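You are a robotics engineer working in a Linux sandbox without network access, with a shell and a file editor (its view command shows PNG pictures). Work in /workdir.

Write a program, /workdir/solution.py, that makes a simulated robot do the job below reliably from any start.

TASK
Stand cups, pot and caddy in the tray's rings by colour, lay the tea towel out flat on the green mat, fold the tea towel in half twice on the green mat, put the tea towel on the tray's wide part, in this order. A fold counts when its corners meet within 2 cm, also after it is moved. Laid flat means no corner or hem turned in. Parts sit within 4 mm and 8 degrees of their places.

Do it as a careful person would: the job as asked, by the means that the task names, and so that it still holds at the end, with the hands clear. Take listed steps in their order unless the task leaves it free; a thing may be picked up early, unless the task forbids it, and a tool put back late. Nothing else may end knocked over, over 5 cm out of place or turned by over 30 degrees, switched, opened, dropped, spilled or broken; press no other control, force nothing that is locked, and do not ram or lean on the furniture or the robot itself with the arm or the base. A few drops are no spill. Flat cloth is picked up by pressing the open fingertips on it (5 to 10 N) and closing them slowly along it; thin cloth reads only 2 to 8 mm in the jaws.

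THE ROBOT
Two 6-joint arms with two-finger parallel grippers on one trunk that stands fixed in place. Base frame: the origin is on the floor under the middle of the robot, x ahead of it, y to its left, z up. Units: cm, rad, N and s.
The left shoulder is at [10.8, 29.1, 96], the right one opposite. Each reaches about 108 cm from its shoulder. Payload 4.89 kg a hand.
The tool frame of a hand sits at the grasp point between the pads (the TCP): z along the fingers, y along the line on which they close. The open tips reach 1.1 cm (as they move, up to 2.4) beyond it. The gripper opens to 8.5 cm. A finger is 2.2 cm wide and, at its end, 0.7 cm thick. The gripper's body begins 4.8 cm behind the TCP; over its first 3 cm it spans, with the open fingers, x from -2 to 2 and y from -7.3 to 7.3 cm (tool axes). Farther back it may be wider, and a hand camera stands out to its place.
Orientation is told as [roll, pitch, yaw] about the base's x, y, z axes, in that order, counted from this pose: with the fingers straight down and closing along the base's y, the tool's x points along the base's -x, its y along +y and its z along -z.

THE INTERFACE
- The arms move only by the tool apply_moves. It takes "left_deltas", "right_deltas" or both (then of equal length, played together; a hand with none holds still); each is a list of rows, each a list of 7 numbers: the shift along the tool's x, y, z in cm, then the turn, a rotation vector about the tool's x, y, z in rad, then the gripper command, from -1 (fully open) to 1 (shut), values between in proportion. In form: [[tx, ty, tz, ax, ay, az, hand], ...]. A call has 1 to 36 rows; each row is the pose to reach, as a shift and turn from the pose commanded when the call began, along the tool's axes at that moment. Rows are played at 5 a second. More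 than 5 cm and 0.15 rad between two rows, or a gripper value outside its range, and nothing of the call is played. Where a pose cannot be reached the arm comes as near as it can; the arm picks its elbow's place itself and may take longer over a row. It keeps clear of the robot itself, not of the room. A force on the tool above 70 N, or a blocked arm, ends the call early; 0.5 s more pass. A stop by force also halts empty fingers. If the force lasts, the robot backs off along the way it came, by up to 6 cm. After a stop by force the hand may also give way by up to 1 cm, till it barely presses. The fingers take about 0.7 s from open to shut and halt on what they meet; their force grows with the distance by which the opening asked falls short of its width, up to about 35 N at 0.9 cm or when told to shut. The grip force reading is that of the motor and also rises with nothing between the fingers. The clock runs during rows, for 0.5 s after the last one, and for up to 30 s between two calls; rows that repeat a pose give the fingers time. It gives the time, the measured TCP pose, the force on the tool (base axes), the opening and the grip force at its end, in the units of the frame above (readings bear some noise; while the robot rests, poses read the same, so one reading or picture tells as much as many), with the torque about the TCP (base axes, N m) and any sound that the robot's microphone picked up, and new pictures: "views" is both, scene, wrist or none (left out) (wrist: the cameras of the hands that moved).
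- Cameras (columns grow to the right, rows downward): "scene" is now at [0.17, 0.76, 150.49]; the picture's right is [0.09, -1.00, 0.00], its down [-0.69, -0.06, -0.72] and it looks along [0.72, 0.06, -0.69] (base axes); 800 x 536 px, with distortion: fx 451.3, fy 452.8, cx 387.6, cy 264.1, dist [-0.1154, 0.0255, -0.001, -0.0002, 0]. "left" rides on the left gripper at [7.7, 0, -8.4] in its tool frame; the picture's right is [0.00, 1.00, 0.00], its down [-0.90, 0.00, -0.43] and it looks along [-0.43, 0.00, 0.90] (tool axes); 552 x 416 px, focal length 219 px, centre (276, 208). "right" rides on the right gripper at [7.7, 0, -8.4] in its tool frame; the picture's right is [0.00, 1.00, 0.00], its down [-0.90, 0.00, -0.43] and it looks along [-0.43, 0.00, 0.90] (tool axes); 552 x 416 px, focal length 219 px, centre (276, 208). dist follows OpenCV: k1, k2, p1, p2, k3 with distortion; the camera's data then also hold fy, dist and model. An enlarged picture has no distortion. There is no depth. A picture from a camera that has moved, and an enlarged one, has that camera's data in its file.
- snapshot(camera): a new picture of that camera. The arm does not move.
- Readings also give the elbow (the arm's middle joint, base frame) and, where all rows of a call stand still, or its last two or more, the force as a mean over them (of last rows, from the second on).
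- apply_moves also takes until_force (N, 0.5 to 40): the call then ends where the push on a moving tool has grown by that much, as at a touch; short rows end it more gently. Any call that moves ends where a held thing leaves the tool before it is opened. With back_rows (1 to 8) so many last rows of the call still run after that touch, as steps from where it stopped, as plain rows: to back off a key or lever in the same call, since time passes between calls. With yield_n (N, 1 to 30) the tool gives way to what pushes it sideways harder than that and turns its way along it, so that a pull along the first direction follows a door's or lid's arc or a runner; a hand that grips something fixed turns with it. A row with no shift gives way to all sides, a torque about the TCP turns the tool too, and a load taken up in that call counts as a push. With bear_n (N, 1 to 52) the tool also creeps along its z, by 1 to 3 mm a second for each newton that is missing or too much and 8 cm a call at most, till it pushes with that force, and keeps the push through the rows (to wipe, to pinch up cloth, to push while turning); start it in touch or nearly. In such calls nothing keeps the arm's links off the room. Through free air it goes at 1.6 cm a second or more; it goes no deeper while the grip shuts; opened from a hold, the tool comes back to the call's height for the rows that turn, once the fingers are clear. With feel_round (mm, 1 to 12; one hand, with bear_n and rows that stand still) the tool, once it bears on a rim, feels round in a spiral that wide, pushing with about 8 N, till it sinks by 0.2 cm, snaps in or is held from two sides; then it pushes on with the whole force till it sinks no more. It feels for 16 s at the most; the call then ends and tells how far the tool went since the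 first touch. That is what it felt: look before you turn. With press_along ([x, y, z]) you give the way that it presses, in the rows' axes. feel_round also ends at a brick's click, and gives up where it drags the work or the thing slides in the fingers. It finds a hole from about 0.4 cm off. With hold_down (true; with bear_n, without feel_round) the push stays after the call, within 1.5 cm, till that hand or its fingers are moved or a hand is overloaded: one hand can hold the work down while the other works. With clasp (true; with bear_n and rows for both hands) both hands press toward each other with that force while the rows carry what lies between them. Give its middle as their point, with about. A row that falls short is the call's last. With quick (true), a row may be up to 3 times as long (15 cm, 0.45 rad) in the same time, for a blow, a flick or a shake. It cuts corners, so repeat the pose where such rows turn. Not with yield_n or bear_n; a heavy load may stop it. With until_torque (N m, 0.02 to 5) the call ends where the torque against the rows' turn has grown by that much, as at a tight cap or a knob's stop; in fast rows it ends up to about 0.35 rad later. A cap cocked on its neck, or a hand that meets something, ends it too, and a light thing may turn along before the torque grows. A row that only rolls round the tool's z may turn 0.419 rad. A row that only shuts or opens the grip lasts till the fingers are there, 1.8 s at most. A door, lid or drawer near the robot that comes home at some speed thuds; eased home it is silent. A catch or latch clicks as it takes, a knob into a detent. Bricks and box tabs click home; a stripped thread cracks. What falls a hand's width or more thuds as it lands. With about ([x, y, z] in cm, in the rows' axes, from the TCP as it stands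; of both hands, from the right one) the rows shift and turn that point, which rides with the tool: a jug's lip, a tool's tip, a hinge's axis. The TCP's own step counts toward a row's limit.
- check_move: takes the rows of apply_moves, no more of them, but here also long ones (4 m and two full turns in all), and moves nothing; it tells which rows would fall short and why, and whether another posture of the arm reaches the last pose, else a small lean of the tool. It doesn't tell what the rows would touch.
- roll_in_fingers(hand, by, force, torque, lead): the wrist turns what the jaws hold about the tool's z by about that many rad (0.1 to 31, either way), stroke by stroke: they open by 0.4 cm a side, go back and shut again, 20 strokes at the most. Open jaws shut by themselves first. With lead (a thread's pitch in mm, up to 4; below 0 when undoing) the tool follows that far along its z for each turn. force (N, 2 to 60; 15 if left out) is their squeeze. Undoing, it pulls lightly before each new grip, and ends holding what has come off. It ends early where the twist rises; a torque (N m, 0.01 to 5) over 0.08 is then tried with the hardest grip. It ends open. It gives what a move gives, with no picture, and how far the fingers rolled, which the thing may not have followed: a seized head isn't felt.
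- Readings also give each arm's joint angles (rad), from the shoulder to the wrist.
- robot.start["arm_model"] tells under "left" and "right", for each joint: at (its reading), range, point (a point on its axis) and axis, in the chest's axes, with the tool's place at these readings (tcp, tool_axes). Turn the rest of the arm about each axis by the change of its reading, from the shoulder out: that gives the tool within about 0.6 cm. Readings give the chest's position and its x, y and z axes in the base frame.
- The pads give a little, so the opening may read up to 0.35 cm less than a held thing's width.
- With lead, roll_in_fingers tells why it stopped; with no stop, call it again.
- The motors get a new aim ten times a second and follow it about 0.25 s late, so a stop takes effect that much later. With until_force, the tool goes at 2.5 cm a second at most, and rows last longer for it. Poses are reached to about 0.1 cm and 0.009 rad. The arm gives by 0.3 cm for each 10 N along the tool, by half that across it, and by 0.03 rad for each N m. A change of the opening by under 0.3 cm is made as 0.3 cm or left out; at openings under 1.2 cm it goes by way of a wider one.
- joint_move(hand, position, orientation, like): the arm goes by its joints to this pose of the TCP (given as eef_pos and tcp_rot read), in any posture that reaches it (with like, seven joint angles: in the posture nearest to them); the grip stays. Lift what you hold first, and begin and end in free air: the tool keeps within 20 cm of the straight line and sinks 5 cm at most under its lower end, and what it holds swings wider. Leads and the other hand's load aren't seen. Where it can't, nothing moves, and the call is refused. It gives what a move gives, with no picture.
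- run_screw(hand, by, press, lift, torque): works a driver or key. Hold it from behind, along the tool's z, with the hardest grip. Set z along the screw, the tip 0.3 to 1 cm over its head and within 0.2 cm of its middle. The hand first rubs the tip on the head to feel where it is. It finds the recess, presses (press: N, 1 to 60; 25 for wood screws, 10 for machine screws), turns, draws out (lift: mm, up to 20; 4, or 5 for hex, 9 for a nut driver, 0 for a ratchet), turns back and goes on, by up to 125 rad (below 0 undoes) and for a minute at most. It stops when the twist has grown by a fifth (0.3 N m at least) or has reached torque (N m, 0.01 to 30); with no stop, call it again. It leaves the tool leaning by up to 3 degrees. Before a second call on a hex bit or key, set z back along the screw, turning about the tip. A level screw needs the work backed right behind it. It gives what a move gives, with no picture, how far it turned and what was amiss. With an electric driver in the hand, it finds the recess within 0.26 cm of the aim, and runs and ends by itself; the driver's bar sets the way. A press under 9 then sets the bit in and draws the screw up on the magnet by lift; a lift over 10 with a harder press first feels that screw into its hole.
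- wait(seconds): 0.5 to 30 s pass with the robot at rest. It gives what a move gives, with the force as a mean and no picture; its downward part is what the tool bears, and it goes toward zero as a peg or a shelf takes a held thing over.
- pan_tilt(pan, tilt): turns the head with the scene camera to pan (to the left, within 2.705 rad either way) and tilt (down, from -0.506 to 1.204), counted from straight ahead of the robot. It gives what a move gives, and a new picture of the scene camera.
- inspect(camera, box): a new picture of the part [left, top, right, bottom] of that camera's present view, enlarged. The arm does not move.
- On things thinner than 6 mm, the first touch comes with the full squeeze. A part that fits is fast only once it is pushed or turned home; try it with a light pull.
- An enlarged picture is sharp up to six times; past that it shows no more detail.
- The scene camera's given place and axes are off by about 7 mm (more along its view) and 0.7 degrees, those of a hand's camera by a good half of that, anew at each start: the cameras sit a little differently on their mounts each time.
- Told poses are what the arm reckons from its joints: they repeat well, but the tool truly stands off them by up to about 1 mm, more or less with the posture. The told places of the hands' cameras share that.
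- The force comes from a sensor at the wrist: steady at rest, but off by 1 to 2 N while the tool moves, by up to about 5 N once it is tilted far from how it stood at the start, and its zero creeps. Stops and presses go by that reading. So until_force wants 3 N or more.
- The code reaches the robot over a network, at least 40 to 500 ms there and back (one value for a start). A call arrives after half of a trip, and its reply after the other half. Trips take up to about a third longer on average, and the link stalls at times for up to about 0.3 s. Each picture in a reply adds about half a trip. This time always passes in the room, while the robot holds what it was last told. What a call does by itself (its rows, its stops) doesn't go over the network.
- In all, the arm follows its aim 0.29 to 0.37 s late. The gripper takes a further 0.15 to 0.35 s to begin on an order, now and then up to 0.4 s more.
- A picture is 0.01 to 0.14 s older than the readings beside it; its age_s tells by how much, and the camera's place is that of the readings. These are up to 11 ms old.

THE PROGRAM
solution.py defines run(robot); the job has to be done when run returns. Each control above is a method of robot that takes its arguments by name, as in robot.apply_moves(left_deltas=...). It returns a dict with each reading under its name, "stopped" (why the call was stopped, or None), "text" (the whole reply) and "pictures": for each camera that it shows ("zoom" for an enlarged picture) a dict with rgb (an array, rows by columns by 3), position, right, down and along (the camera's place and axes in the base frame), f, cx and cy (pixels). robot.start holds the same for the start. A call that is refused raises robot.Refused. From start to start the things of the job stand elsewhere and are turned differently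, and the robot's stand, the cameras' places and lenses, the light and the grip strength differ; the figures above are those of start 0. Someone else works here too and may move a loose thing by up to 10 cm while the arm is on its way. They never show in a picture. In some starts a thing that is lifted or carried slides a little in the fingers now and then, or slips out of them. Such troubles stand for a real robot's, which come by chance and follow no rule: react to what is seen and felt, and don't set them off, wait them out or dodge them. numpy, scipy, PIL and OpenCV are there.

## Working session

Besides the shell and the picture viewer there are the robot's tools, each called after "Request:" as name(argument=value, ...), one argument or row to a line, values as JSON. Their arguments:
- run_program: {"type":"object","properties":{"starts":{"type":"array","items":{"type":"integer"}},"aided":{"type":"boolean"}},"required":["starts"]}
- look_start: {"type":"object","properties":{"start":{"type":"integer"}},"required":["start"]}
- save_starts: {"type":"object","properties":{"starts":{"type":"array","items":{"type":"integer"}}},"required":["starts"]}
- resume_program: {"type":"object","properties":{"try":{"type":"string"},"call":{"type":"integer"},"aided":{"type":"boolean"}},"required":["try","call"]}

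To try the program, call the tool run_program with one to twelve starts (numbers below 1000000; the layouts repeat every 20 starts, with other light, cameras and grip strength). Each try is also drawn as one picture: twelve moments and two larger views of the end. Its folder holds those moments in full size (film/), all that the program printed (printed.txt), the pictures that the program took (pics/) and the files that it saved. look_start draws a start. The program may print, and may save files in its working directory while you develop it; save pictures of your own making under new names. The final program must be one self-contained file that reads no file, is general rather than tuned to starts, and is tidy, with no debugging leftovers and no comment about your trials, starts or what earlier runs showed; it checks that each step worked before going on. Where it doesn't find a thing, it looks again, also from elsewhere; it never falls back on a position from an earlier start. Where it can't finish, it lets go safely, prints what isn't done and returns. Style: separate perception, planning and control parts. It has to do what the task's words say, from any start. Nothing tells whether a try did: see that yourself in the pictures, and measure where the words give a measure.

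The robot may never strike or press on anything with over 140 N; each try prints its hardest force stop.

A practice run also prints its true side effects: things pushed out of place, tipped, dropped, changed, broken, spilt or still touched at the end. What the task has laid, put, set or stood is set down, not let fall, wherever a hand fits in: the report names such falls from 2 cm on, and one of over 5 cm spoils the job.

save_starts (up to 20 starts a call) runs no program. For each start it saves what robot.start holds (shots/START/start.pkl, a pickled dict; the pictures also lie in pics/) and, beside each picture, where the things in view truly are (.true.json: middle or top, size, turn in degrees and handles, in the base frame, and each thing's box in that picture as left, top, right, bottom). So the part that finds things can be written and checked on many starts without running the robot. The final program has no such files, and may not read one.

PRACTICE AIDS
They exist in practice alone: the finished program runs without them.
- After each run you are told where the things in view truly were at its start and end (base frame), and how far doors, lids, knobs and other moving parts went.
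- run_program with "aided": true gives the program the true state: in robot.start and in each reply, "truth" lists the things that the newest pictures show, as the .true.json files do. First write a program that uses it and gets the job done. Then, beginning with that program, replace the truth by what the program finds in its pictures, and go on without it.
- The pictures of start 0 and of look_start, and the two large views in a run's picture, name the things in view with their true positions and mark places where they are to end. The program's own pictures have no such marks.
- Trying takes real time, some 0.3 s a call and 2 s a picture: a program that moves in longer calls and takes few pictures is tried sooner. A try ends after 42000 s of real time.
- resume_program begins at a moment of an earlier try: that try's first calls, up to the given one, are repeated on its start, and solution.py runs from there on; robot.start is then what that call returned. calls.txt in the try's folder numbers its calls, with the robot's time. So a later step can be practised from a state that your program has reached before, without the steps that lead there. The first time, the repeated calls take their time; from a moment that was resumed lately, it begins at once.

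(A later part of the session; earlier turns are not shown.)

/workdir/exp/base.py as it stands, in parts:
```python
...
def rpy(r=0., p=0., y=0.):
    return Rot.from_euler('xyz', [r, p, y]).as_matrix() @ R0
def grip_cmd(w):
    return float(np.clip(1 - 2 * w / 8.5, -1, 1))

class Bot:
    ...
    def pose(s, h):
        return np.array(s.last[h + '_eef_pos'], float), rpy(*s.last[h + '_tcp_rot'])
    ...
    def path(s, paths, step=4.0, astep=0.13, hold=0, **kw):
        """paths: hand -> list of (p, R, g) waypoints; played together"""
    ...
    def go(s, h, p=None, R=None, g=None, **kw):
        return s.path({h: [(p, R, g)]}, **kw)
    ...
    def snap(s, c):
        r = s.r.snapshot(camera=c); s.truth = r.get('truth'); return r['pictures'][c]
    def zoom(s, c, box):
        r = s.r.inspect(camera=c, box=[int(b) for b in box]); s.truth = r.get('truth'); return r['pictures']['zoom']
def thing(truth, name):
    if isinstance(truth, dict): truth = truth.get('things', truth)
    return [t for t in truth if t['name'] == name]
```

Request:
run_program(
  starts=[0],
  aided=true,
)

```text
start 0: the program ran to its end; ended at 26 s after 15 calls; force stops 0; side effects: tea towel is still touched; picture: runs/002_start0/film.png
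truly, at the start (base frame, cm): tea tray middle [95.0, 37.6, 73.0], turned -90.0 degrees; small tea cup middle [75.8, 15.7, 74.6], turned 102.0 degrees; small tea cup middle [94.4, 15.8, 74.6], turned -115.0 degrees; sugar pot middle [66.0, 18.6, 74.8], turned -113.0 degrees; tea caddy middle [85.2, 15.7, 74.8], turned 167.0 degrees; tea towel middle [72.8, 36.7, 73.8], its own corners [[71.5, 49.4, 72.2], [67.0, 41.7, 72.1], [78.2, 22.4, 72.1], [68.9, 30.4, 74.0]], 19% lying open; green mat top [89.0, -15.2, 72.0], turned -90.0 degrees; tray's wide part top [95.0, 33.8, 72.6], turned -90.0 degrees
truly, at the end (base frame, cm): tea tray middle [95.0, 37.6, 73.0], turned -90.0 degrees; small tea cup middle [75.8, 15.7, 74.6], turned 102.0 degrees; small tea cup middle [94.4, 15.8, 74.6], turned -115.0 degrees; sugar pot middle [66.0, 18.6, 74.8], turned -113.0 degrees; tea caddy middle [85.2, 15.7, 74.8], turned 167.0 degrees; tea towel middle [76.7, 10.1, 115.4], its own corners [[69.6, 14.0, 106.4], [77.4, 10.8, 105.0], [79.8, 8.4, 105.1], [73.2, 8.3, 115.7]], 9% lying open; green mat top [89.0, -15.2, 72.0], turned -90.0 degrees; tray's wide part top [95.0, 33.8, 72.6], turned -90.0 degrees; folded yellow t-shirt middle [73.8, -61.4, 75.1], turned 1.0 degrees; folded yellow t-shirt middle [73.5, -61.6, 73.0], turned -1.0 degrees
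1.573, -0.117]
left_elbow: [34.31, 44.5, 127.61]
right_eef_pos: [58.86, -37.63, 103.93]
right_tcp_rot: [0.0, 0.0, -0.002]
right_ft_force: [0.2, 0.5, 0.7]
right_ft_torque: [-0.07, 0.05, 0.01]
right_width: 8.52
right_gripper_force: 0.1
right_joint angles: [-0.173, 0.082, 0.0, 1.754, 1.834, 1.571, -0.173]
right_elbow: [9.49, -41.89, 138.39]
left joints allow a turn about the tool's z of: [2.793, -3.142]
chest position: [0.01, 0.0, 96.0]
chest axes: [[1.0, 0.0, 0.0], [0.0, 1.0, 0.0], [0.0, 0.0, 1.0]]
head pan, tilt: [0.087, 0.766]
 t 18.1 stop None l [72.15, 35.92, 75.19] [-0.005, -0.005, -0.009] F[-1.2, -2.7, 16.5] w0.85 g28.7 r [58.83, -37.65, 103.94] [0.0, 0.0, -0.002] F[0.4, 0.6, 0.5] w8.52 g0.0
 t 21.5 stop None l [71.93, 35.89, 119.27] [-0.002, 0.0, -0.007] F[-0.3, 0.2, -0.5] w0.81 g27.5 r [58.86, -37.62, 103.93] [0.0, 0.0, -0.002] F[0.4, 0.2, 0.4] w8.52 g0.1
178.15088200569153
 t 24.2 stop None l [76.57, 9.55, 119.53] [0.002, -0.007, -0.007] F[0.2, -0.2, -0.3] w0.81 g27.4 r [58.87, -37.66, 103.92] [0.0, 0.0, -0.002] F[0.0, 0.0, 0.1] w8.52 g0.1
230.0025806427002
[{'name': 'tea tray', 'centre': [95.0, 37.6, 73.0], 'size': [28.4, 28.4, 2.0], 'yaw': -90.0, 'tilt': 0, 'foot_top_z': [72.0, 74.0]}, {'name': 'small tea cup', 'centre': [75.8, 15.7, 74.6], 'size': [5.6, 5.5, 5.2], 'yaw': 102.0, 'tilt': 0, 'foot_top_z': [72.0, 77.2]}, {'name': 'small tea cup', 'centre': [94.4, 15.8, 74.6], 'size': [5.6, 5.5, 5.2], 'yaw': -115.0, 'tilt': 0, 'foot_top_z': [72.0, 77.2]}, {'name': 'sugar pot', 'centre': [66.0, 18.6, 74.8], 'size': [5.4, 5.4, 5.7], 'yaw': -113.0, 'tilt': 0, 'foot_top_z': [72.0, 77.7]}, {'name': 'tea caddy', 'centre': [85.2, 15.7, 74.8], 'size': [5.0, 5.0, 5.7], 'yaw': 167.0, 'tilt': 0, 'foot_top_z': [72.0, 77.7]}, {'name': 'tea towel', 'centre': [76.7, 10.1, 115.4],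 'corners': [[83.8, 13.1, 117.5], [69.7, 13.9, 106.3], [68.3, 9.1, 108.3], [82.4, 7.2, 117.0]], 'top_z': 122.6, 'own_corners': [[69.7, 13.9, 106.3], [77.3, 11.2, 105.0], [79.9, 8.7, 105.1], [73.2, 8.3, 115.7]], 'lies_open': 0.09}, {'name': 'green mat', 'top': [89.0, -15.2, 72.0], 'size': [54.0, 52.0], 'yaw': -90.0}, {'name': "tray's wide part", 'top': [95.0, 33.8, 72.6], 'size': [19.4, 27.0], 'yaw': -90.0}, {'name': 'folded yellow t-shirt', 'centre': [73.8, -61.4, 75.1], 'size': [18.9, 22.9, 2.1], 'yaw': 1.0, 'tilt': 0, 'foot_top_z': [74.1, 76.2]}, {'name': 'folded yellow t-shirt', 'centre': [73.5, -61.6, 73.0], 'size': [18.9, 22.9, 2.1], 'yaw': -1.0, 'tilt': 0, 'foot_top_z': [71.8, 74.2]}]
```

```bash
cd /workdir; ls runs runs/002_start0 runs/002_start0/pics; cat runs/002_start0/calls.txt | cut -c1-200; cut -c1-400 runs/002_start0/printed.txt | grep -v '^\(left\|right\|chest\|head\)_\?' | head -30
```

```text
runs:
002_start0

runs/002_start0:
calls.txt
film
film.png
pics
printed.txt
solution.py

runs/002_start0/pics:
000_left.json
000_left.png
000_right.json
000_right.png
000_scene.json
000_scene.png
002_left.json
002_left.png
003_zoom.json
003_zoom.png
006_left.json
006_left.png
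007_zoom.json
007_zoom.png
014_scene.json
014_scene.png
016_scene.json
016_scene.png
017_left.json
017_left.png
018_right.json
018_right.png
1 2.5 s apply_moves
2 2.8 s snapshot
3 3.2 s inspect
4 5.4 s apply_moves
5 5.6 s snapshot
6 5.9 s inspect
7 7.8 s apply_moves
8 15.0 s apply_moves
9 18.1 s apply_moves
10 21.5 s apply_moves
11 21.7 s snapshot
12 24.2 s apply_moves
13 24.5 s snapshot
14 24.9 s snapshot
15 25.3 s snapshot
/workdir/runs/002_start0 ['.link', 'solution.py', 'printed.txt', 'pics'] [{'name': 'tea tray', 'centre': [95.0, 37.6, 73.0], 'size': [28.4, 28.4, 2.0], 'yaw': -90.0, 'tilt': 0, 'foot_top_z': [72.0, 74.0]}, {'name': 'small tea cup', 'centre': [75.8, 15.7, 74.6], 'size': [5.6, 5.5, 5.2], 'yaw': 102.0, 'tilt': 0, 'foot_top_z': [72.0, 77.2]}, {'name': 'small tea cup', 'centre': [94.4, 15.8, 74.6], 'si
 t 2.5 stop None l [84.57, 40.4, 100.89] [0.002, 0.32, 0.0] F[-0.2, -0.4, 1.1] w8.52 g0.1 r [58.86, -37.69, 103.95] [0.002, 0.0, -0.002] F[0.3, 0.2, 0.0] w8.52 g0.1
6.325102090835571
time: 2.5
8.09544825553894 {'position': array([ 79.82,  40.39, 111.34]), 'right': array([-4.e-04,  1.e+00,  2.e-04]), 'down': array([9.920e-01, 3.000e-04, 1.261e-01]), 'along': array([ 1.261e-01,  3.000e-04, -9.920e-01]), 'f': 218.7, 'cx': 276.0, 'cy': 208.0, 'age_s': 0.123}
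9.87432861328125 (416, 552, 3) {'position': array([ 79.81,  40.4 , 111.35]), 'right': array([-5.e-04,  1.e+00,  1.e-04]), 'down': array([9.920e-01, 4.000e-04, 1.261e-01]), 'along': array([ 1.261e-01,  2.000e-04, -9.920e-01]), 'f': 454.9, 'cx': 59.7, 'cy': 224.6, 'age_s': 0.115}
 t 5.4 stop None l [69.95, 37.0, 91.92] [-0.002, 0.428, 0.002] F[-0.4, -0.5, 1.4] w8.52 g0.1 r [58.87, -37.64, 103.95] [0.0, 0.0, -0.002] F[0.6, 0.2, 0.2] w8.52 g0.0
19.35356092453003 (538, 800, 3) {'position': array([  0.17,   0.76, 150.49]), 'right': array([ 0.0871, -0.9962,  0.    ]), 'down': array([-0.6913, -0.0605, -0.7201]), 'along': array([ 0.7173,  0.0627, -0.6939]), 'f': 1585.5, 'cx': 715.6, 'cy': 337.2, 'age_s': 0.13}
 t 7.8 stop None l [70.08, 36.97, 90.08] [0.0, 0.003, 0.002] F[0.0, 0.0, 0.6] w8.52 g0.1 r [58.86, -37.62, 103.93] [0.0, 0.0, -0.002] F[0.5, 0.6, 0.6] w8.52 g0.0
 t 15.0 stop None l [72.03, 36.02, 74.52] [0.002, -0.002, -0.003] F[-0.1, -0.2, 0.6] w8.52 g0.2 r [58.86, -37.63, 103.93] [0.0, 0.0, -0.002] F[0.2, 0.5, 0.7] w8.52 g0.1
time: 15.0
 t 18.1 stop None l [72.15, 35.92, 75.19] [-0.005, -0.005, -0.009] F[-1.2, -2.7, 16.5] w0.85 g28.7 r [58.83, -37.65, 103.94] [0.0, 0.0, -0.002] F[0.4, 0.6, 0.5] w8.52 g0.0
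 t 21.5 stop None l [71.93, 35.89, 119.27] [-0.002, 0.0, -0.007] F[-0.3, 0.2, -0.5] w0.81 g27.5 r [58.86, -37.62, 103.93] [0.0, 0.0, -0.002] F[0.4, 0.2, 0.4] w8.52 g0.1
178.15088200569153
 t 24.2 stop None l [76.57, 9.55, 119.53] [0.002, -0.007, -0.007] F[0.2, -0.2, -0.3] w0.81 g27.4 r [58.87, -37.66, 103.92] [0.0, 0.0, -0.002] F[0.0, 0.0, 0.1] w8.52 g0.1
230.0025806427002
[{'name': 'tea tray', 'centre': [95.0, 37.6, 73.0], 'size': [28.4, 28.4, 2.0], 'yaw': -90.0, 'tilt': 0, 'foot_top_z': [72.0, 74.0]}, {'name': 'small tea cup', 'centre': [75.8, 15.7, 74.6], 'size': [5.6, 5.5, 5.2], 'yaw': 102.0, 'tilt': 0, 'foot_top_z': [72.0, 77.2]}, {'name': 'small tea cup', 'centre': [94.4, 15.8, 74.6], 'size': [5.6, 5.5, 5.2], 'yaw': -115.0, 'tilt': 0, 'foot_top_z': [72.0, 77.2
```

View /workdir/runs/002_start0/film.png

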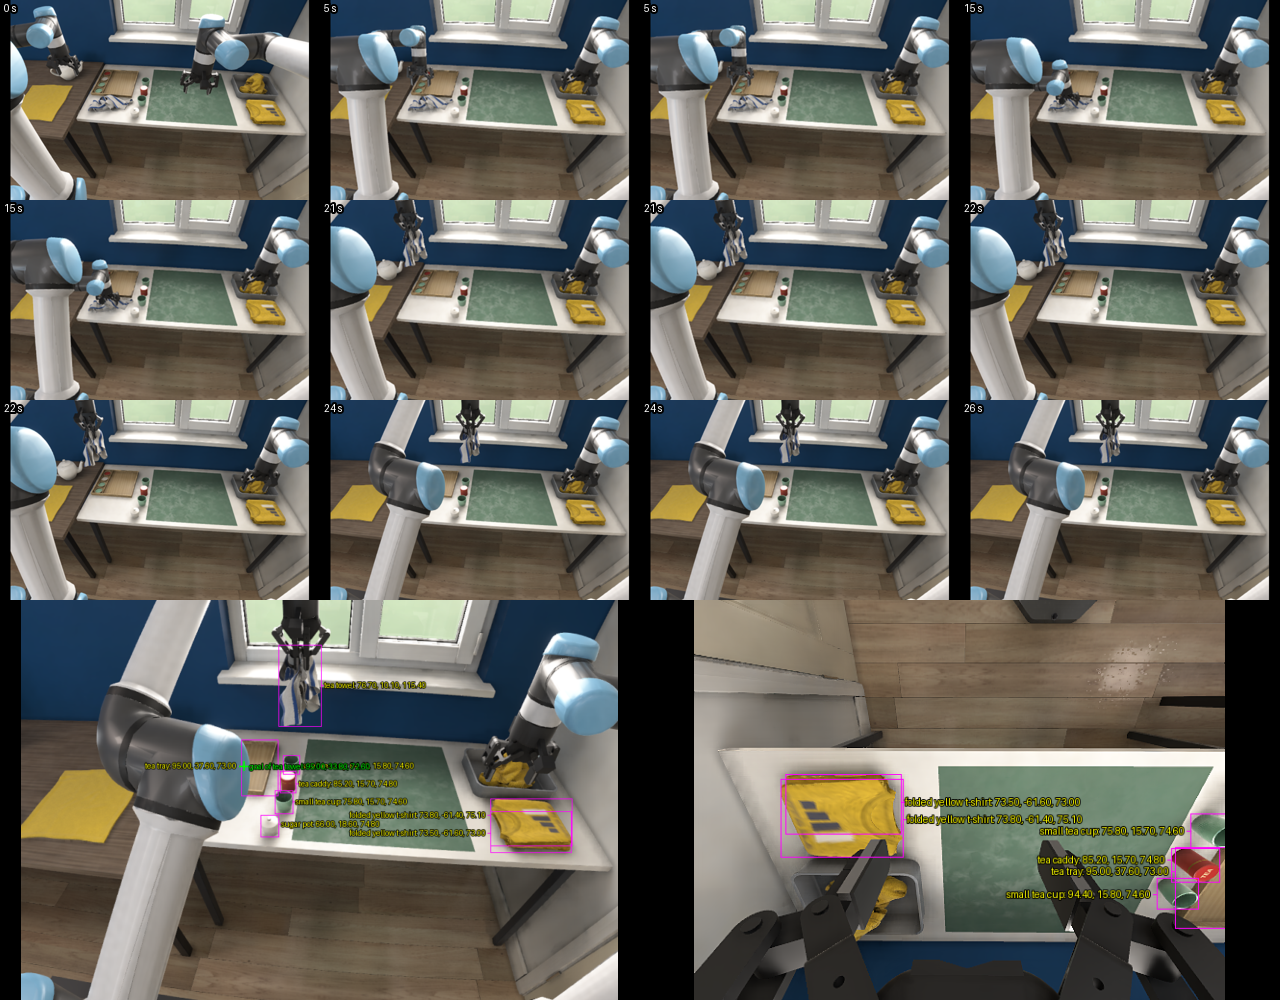

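```bash
cd /workdir; cat > tmp/mont.py <<'EOF'
import sys
from PIL import Image, ImageDraw
def mont(files, out, cols=3, w=None):
    ims=[Image.open(f).convert('RGB') for f in files]
    if w: ims=[im.resize((w,int(im.height*w/im.width)),Image.LANCZOS) for im in ims]
    cw=max(i.width for i in ims); ch=max(i.height for i in ims)
    rows=(len(ims)+cols-1)//cols
    W=Image.new('RGB',(cw*cols,ch*rows)); d=ImageDraw.Draw(W)
    for k,(im,f) in enumerate(zip(ims,files)):
        W.paste(im,((k%cols)*cw,(k//cols)*ch)); d.text(((k%cols)*cw+3,(k//cols)*ch+2),f.replace('runs/','').replace('pics/','').replace('.png',''),fill=(255,255,0),stroke_width=1,stroke_fill=(0,0,0))
    W.save(out)
if __name__=='__main__':
    mont(sys.argv[3:],'/workdir/tmp/m.png',int(sys.argv[1]),int(sys.argv[2]) or None)
EOF
P=runs/002_start0/pics; python3 tmp/mont.py 2 700 $P/002_left.png $P/003_zoom.png $P/006_left.png $P/007_zoom.png; sed -n 4,8p runs/002_start0/printed.txt; grep -n -i "short\|reach" runs/002_start0/printed.txt | cut -c1-300
```

```text
time: 2.5
left_eef_pos: [84.57, 40.4, 100.89]
left_tcp_rot: [0.002, 0.32, 0.0]
left_ft_force: [-0.2, -0.4, 1.1]
left_ft_torque: [0.06, -0.09, -0.01]
13:left hand out of reach, approached as far as the arm can: row 7 (row 7: joint 3 at its end (1 is at the shoulder); short by 1.0 cm and 0.017 rad)
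```

View /workdir/tmp/m.png

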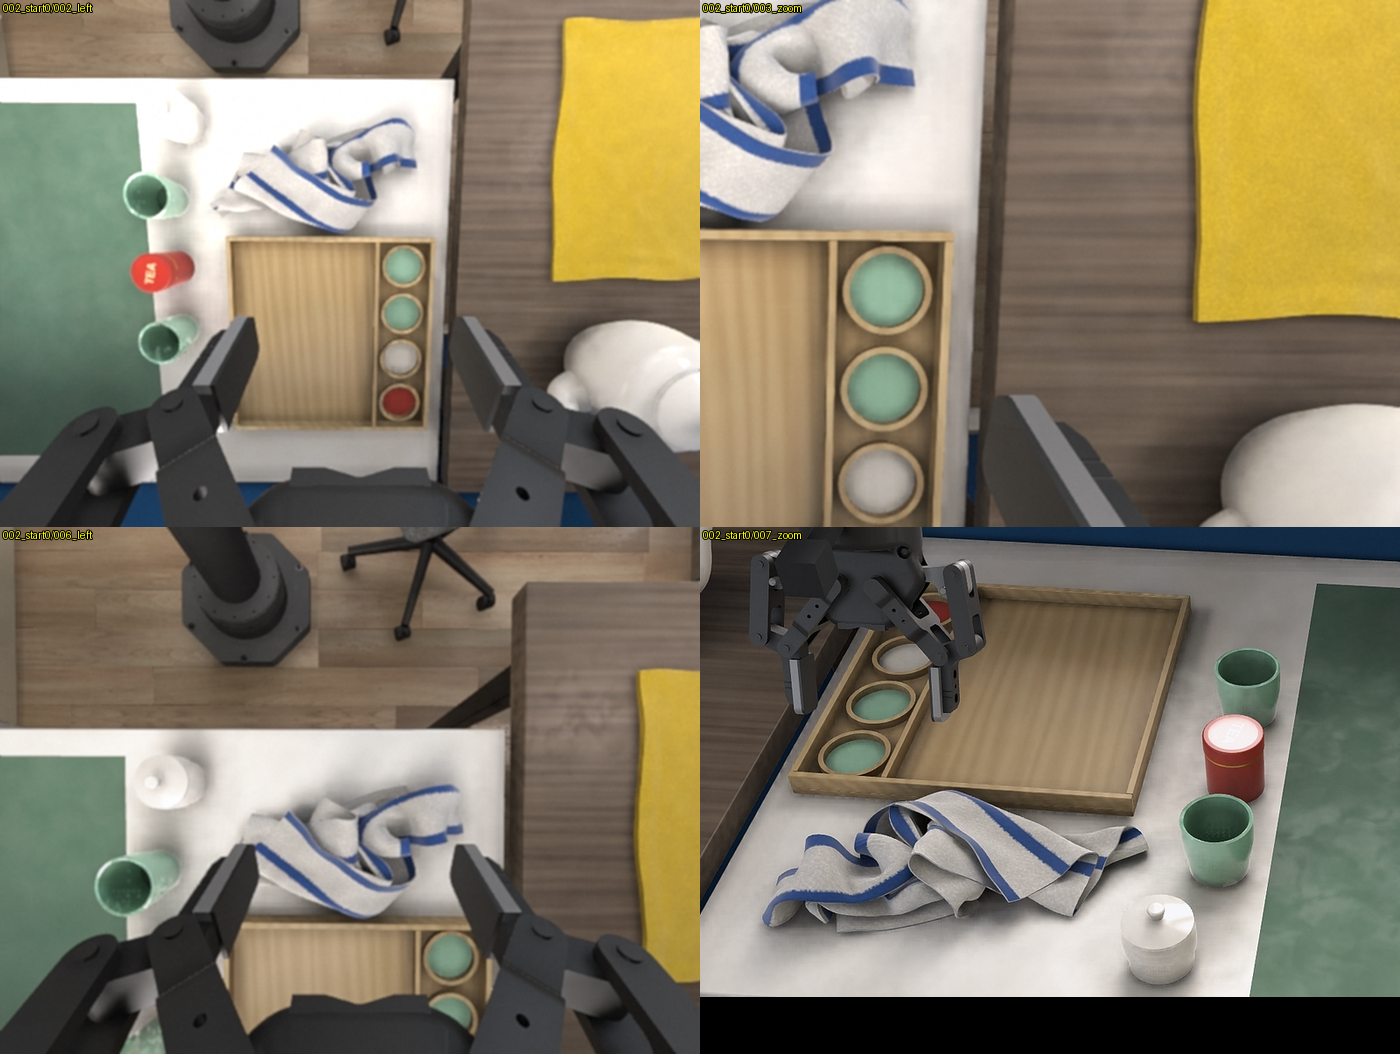

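```bash
cd /workdir; cat > exp/kin.py <<'EOF'
class ArmModel:
    """Forward and inverse kinematics of one arm, from the robot's own description."""
    def __init__(self, model, chest_pos, chest_axes):
        self.used = [i for i, a in enumerate(model['axis']) if np.linalg.norm(a) > 0.5]
        C = np.array(chest_axes, float).T
        self.at = np.array(model['at'], float)[self.used]
        self.range = np.array(model['range'], float)[self.used]
        self.points = np.array(model['point'], float)[self.used] @ C.T + chest_pos
        axes = np.array(model['axis'], float)[self.used] @ C.T
        self.axes = axes / np.linalg.norm(axes, axis=1, keepdims=True)
        self.tcp = C @ np.array(model['tcp'], float) + chest_pos
        self.tool = Rot.from_matrix(C @ np.array(model['tool_axes'], float).T).as_matrix()
    def forward(self, q):
        R, t = np.eye(3), np.zeros(3)
        turns = Rot.from_rotvec(self.axes * (q - self.at)[:, None]).as_matrix()
        points, axes = [], []
        for turn, point, axis in zip(turns, self.points, self.axes):
            points.append(R @ point + t); axes.append(R @ axis)
            t = t + R @ (point - turn @ point); R = R @ turn
        return R @ self.tcp + t, R @ self.tool, np.array(points), np.array(axes)
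    def inverse(self, p, R, q, margin=0.0):
        q = np.array(q, float)
        lo, hi = self.range[:, 0] + 0.02, self.range[:, 1] - 0.02
        lo[2] += margin
        for _ in range(60):
            p1, R1, points, axes = self.forward(q)
            e = np.r_[p - p1, 30 * Rot.from_matrix(R @ R1.T).as_rotvec()]
            if np.linalg.norm(e) < 0.03: return q
            J = np.r_[np.cross(axes, p1 - points).T, 30 * axes.T]
            dq = J.T @ np.linalg.solve(J @ J.T + 2.0 * np.eye(6), e)
            q = np.clip(q + dq * min(1, 0.4 / np.abs(dq).max()), lo, hi)
        return None
def leaning(yaw, lean_dir, lean):
    """tool straight down turned by yaw, then fingers leaned toward the horizontal direction lean_dir"""
    ax = np.array([math.sin(lean_dir), -math.cos(lean_dir), 0])
    return Rot.from_rotvec(ax * lean).as_matrix() @ rpy(0, 0, yaw)
EOF
cat exp/base.py exp/kin.py > tmp/k.py; cat >> tmp/k.py <<'EOF'
import json
d=pickle.load(open('shots/0/start.pkl','rb'))
for h,by in (('left',42),('right',-42)):
    m=ArmModel(d['arm_model'][h],np.array(d['chest position']),d['chest axes'])
    print(h,'min lean (deg) toward radial, z=73.5');
    print('     ',*[f'{y:4d}' for y in range(50,-50,-10)])
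    for x in range(110,45,-5):
        row=[]
        for y in range(50,-50,-10):
            az=math.atan2(y-by,x-6); r='   -'
            for l in range(0,65,5):
                if m.inverse(np.array([x,y,73.5]),leaning(az,az,math.radians(l)),m.at,0.1) is not None: r=f'{l:4d}';break
            row.append(r)
        print(f'{x:5d}',*row)
for s in range(20):
    t=thing(json.load(open(f'shots/{s}/pics/000_scene.true.json')),'tea towel')[0]
    print(s,t['centre'],t['own_corners'])
EOF
python3 tmp/k.py; python3 -c "import mujoco;print(mujoco.__version__)"
```

```text
left min lean (deg) toward radial, z=73.5
        50   40   30   20   10    0  -10  -20  -30  -40
  110   40   35   40   55    -    -    -    -    -    -
  105   20   20   20   25   35    -    -    -    -    -
  100    5    5   10   15   20   30    -    -    -    -
   95    0    0    0    0   10   20   35    -    -    -
   90    0    0    0    0    0    5   20   40    -    -
   85    0    0    0    0    0    0   10   25    -    -
   80    0    0    0    0    0    0    0   15   35    -
   75    0    0    0    0    0    0    0    5   20    -
   70    0    0    0    0    0    0    0    0   10   35
   65    0    0    0    0    0    0    0    0    5   25
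   60    0    0    0    0    0    0    0    0    0   15
   55    0    0    0    0    0    0    0    0    0   10
   50    0    0    0    0    0    0    0    0    0    5
right min lean (deg) toward radial, z=73.5
        50   40   30   20   10    0  -10  -20  -30  -40
  110    -    -    -    -    -    -    -   55   40   35
  105    -    -    -    -    -    -   35   25   20   20
  100    -    -    -    -    -   30   20   15   10    5
   95    -    -    -    -   35   20   10    0    0    0
   90    -    -    -   40   20    5    0    0    0    0
   85    -    -    -   25   10    0    0    0    0    0
   80    -    -   35   15    0    0    0    0    0    0
   75    -    -   20    5    0    0    0    0    0    0
   70    -   35   10    0    0    0    0    0    0    0
   65    -   25    5    0    0    0    0    0    0    0
   60    -   15    0    0    0    0    0    0    0    0
   55   40   10    0    0    0    0    0    0    0    0
   50   30    5    0    0    0    0    0    0    0    0
0 [72.8, 36.7, 73.8] [[71.5, 49.4, 72.2], [67.0, 41.7, 72.1], [78.2, 22.4, 72.1], [68.9, 30.4, 74.0]]
1 [62.6, 38.7, 73.8] [[67.2, 50.2, 72.1], [59.4, 44.7, 72.1], [65.4, 24.5, 72.1], [63.4, 33.5, 75.0]]
2 [71.5, 35.4, 74.0] [[70.4, 47.9, 72.1], [65.5, 40.0, 72.1], [78.4, 23.5, 72.1], [79.6, 26.5, 72.1]]
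3 [59.7, 38.3, 74.0] [[57.7, 50.1, 72.1], [54.4, 41.3, 72.1], [66.4, 24.8, 72.3], [54.9, 34.2, 73.0]]
4 [71.1, 36.2, 73.9] [[69.7, 48.0, 72.1], [64.6, 40.0, 72.1], [78.0, 22.4, 72.1], [80.3, 28.3, 72.1]]
5 [65.9, 31.1, 74.0] [[63.3, 43.2, 72.3], [59.9, 34.6, 72.1], [74.6, 19.4, 72.1], [74.7, 24.1, 72.1]]
6 [63.6, 31.8, 74.1] [[62.6, 43.2, 72.1], [58.3, 35.9, 72.1], [71.6, 18.7, 72.1], [59.8, 24.8, 74.5]]
7 [69.0, 34.4, 74.1] [[70.3, 47.2, 72.1], [64.3, 40.7, 72.1], [72.5, 20.5, 72.1], [73.5, 25.8, 72.1]]
8 [66.1, 34.8, 73.9] [[65.0, 47.8, 72.1], [60.9, 38.8, 72.1], [73.4, 20.2, 72.1], [62.1, 32.3, 73.1]]
9 [69.6, 41.0, 73.9] [[70.2, 53.2, 72.3], [64.8, 45.5, 72.1], [73.7, 26.6, 72.1], [63.7, 36.0, 72.8]]
10 [63.6, 41.1, 74.0] [[62.1, 53.9, 72.1], [58.8, 45.1, 72.1], [70.5, 28.8, 72.1], [58.1, 37.0, 73.8]]
11 [62.6, 38.7, 74.2] [[66.4, 49.4, 72.1], [59.5, 45.0, 72.1], [64.0, 23.4, 73.6], [61.5, 36.6, 77.8]]
12 [64.2, 35.3, 74.0] [[63.6, 48.1, 72.2], [58.5, 40.0, 72.1], [68.4, 21.0, 72.1], [63.8, 31.2, 76.1]]
13 [67.8, 36.7, 73.8] [[66.5, 49.4, 72.2], [62.0, 41.7, 72.1], [73.2, 22.4, 72.1], [63.9, 30.4, 74.0]]
14 [64.4, 33.1, 74.2] [[65.9, 44.4, 72.1], [59.7, 38.7, 72.1], [69.9, 19.7, 72.2], [67.9, 27.8, 73.5]]
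15 [66.7, 28.5, 74.0] [[68.6, 39.7, 72.1], [62.7, 33.1, 72.1], [71.3, 13.9, 72.1], [61.3, 25.7, 74.1]]
16 [59.2, 38.7, 73.8] [[56.5, 51.0, 72.2], [52.1, 44.8, 72.1], [67.0, 25.7, 72.7], [67.3, 27.8, 72.2]]
17 [63.9, 26.6, 74.1] [[61.7, 40.2, 72.1], [57.3, 31.6, 72.1], [70.2, 13.3, 72.2], [72.6, 16.9, 72.1]]
18 [65.8, 32.4, 74.0] [[61.7, 44.5, 72.1], [60.0, 34.9, 72.1], [75.4, 20.4, 72.1], [62.5, 26.0, 72.1]]
19 [62.6, 39.0, 74.1] [[57.5, 51.0, 72.1], [55.3, 44.6, 72.1], [70.4, 27.6, 74.8], [69.5, 28.8, 73.2]]
3.10.0
```

```bash
cd /workdir; cat > exp/e2.py <<'EOF'
T0 = time.time()
def corners(b):
    return np.array(thing(b.truth, 'tea towel')[0]['own_corners'])
def log(b, tag, h='left'):
    l = b.last
    print(f"{tag:12s} real {time.time()-T0:6.0f} t {l['time']:5.1f} stop {l['stopped']} {h[0]} {l[h+'_eef_pos']} F{l[h+'_ft_force']} w{l[h+'_width']} g{l[h+'_gripper_force']}", flush=True)
def pinch(b, h, xy, R, w=4.0, z0=72.0, force=6):
    zt = R[:, 2]
    p = np.array([xy[0], xy[1], z0]) - 2.0 * zt
    b.path({h: [(p + [0, 0, 8], R, grip_cmd(w)), (p + [0, 0, 1.5], R, grip_cmd(w))]}); log(b, 'above', h)
    b.go(h, p - [0, 0, 1.5], step=1.0, until_force=4); log(b, 'touch', h)
    g0 = grip_cmd(w)
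    b.last = b.r.apply_moves(**{h + '_deltas': [[0, 0, 0, 0, 0, 0, g] for g in [g0, g0, *np.linspace(g0, 1, 8), 1, 1]]}, bear_n=force); b.g[h] = 1; log(b, 'closed', h)
    print([x for x in b.last['text'].split('\n') if ':' not in x or len(x) > 90])
def run(robot):
    b = Bot(robot); b.truth = robot.start['truth']
    c = corners(b); ctr = np.array(thing(b.truth, 'tea towel')[0]['centre'])
    d = ctr[:2] - c[0, :2]; d /= np.linalg.norm(d)
    yaw = (math.atan2(d[1], d[0]) - math.pi / 2 + math.pi / 2) % math.pi - math.pi / 2
    pinch(b, 'left', c[0, :2] + 1.0 * d, rpy(0, 0, yaw))
    p = b.pose('left')[0]
    b.path({'left': [([p[0], p[1], 100], None, None), ([62, 30, 125], rpy(), None), ([62, 0, 125], None, None)], 'right': [([55, -40, 100], rpy(), None)] * 3}, step=4.8, hold=3); log(b, 'lifted')
    robot.pan_tilt(pan=0, tilt=0.62)
    b.snap('scene'); print(corners(b).tolist())
    b.zoom('scene', [200, 60, 600, 460]); print(corners(b).tolist()); log(b, 'seen')
    b.snap('left'); b.snap('right')
EOF
cat exp/base.py exp/kin.py exp/e2.py > solution.py
```

```text
(no output)
```

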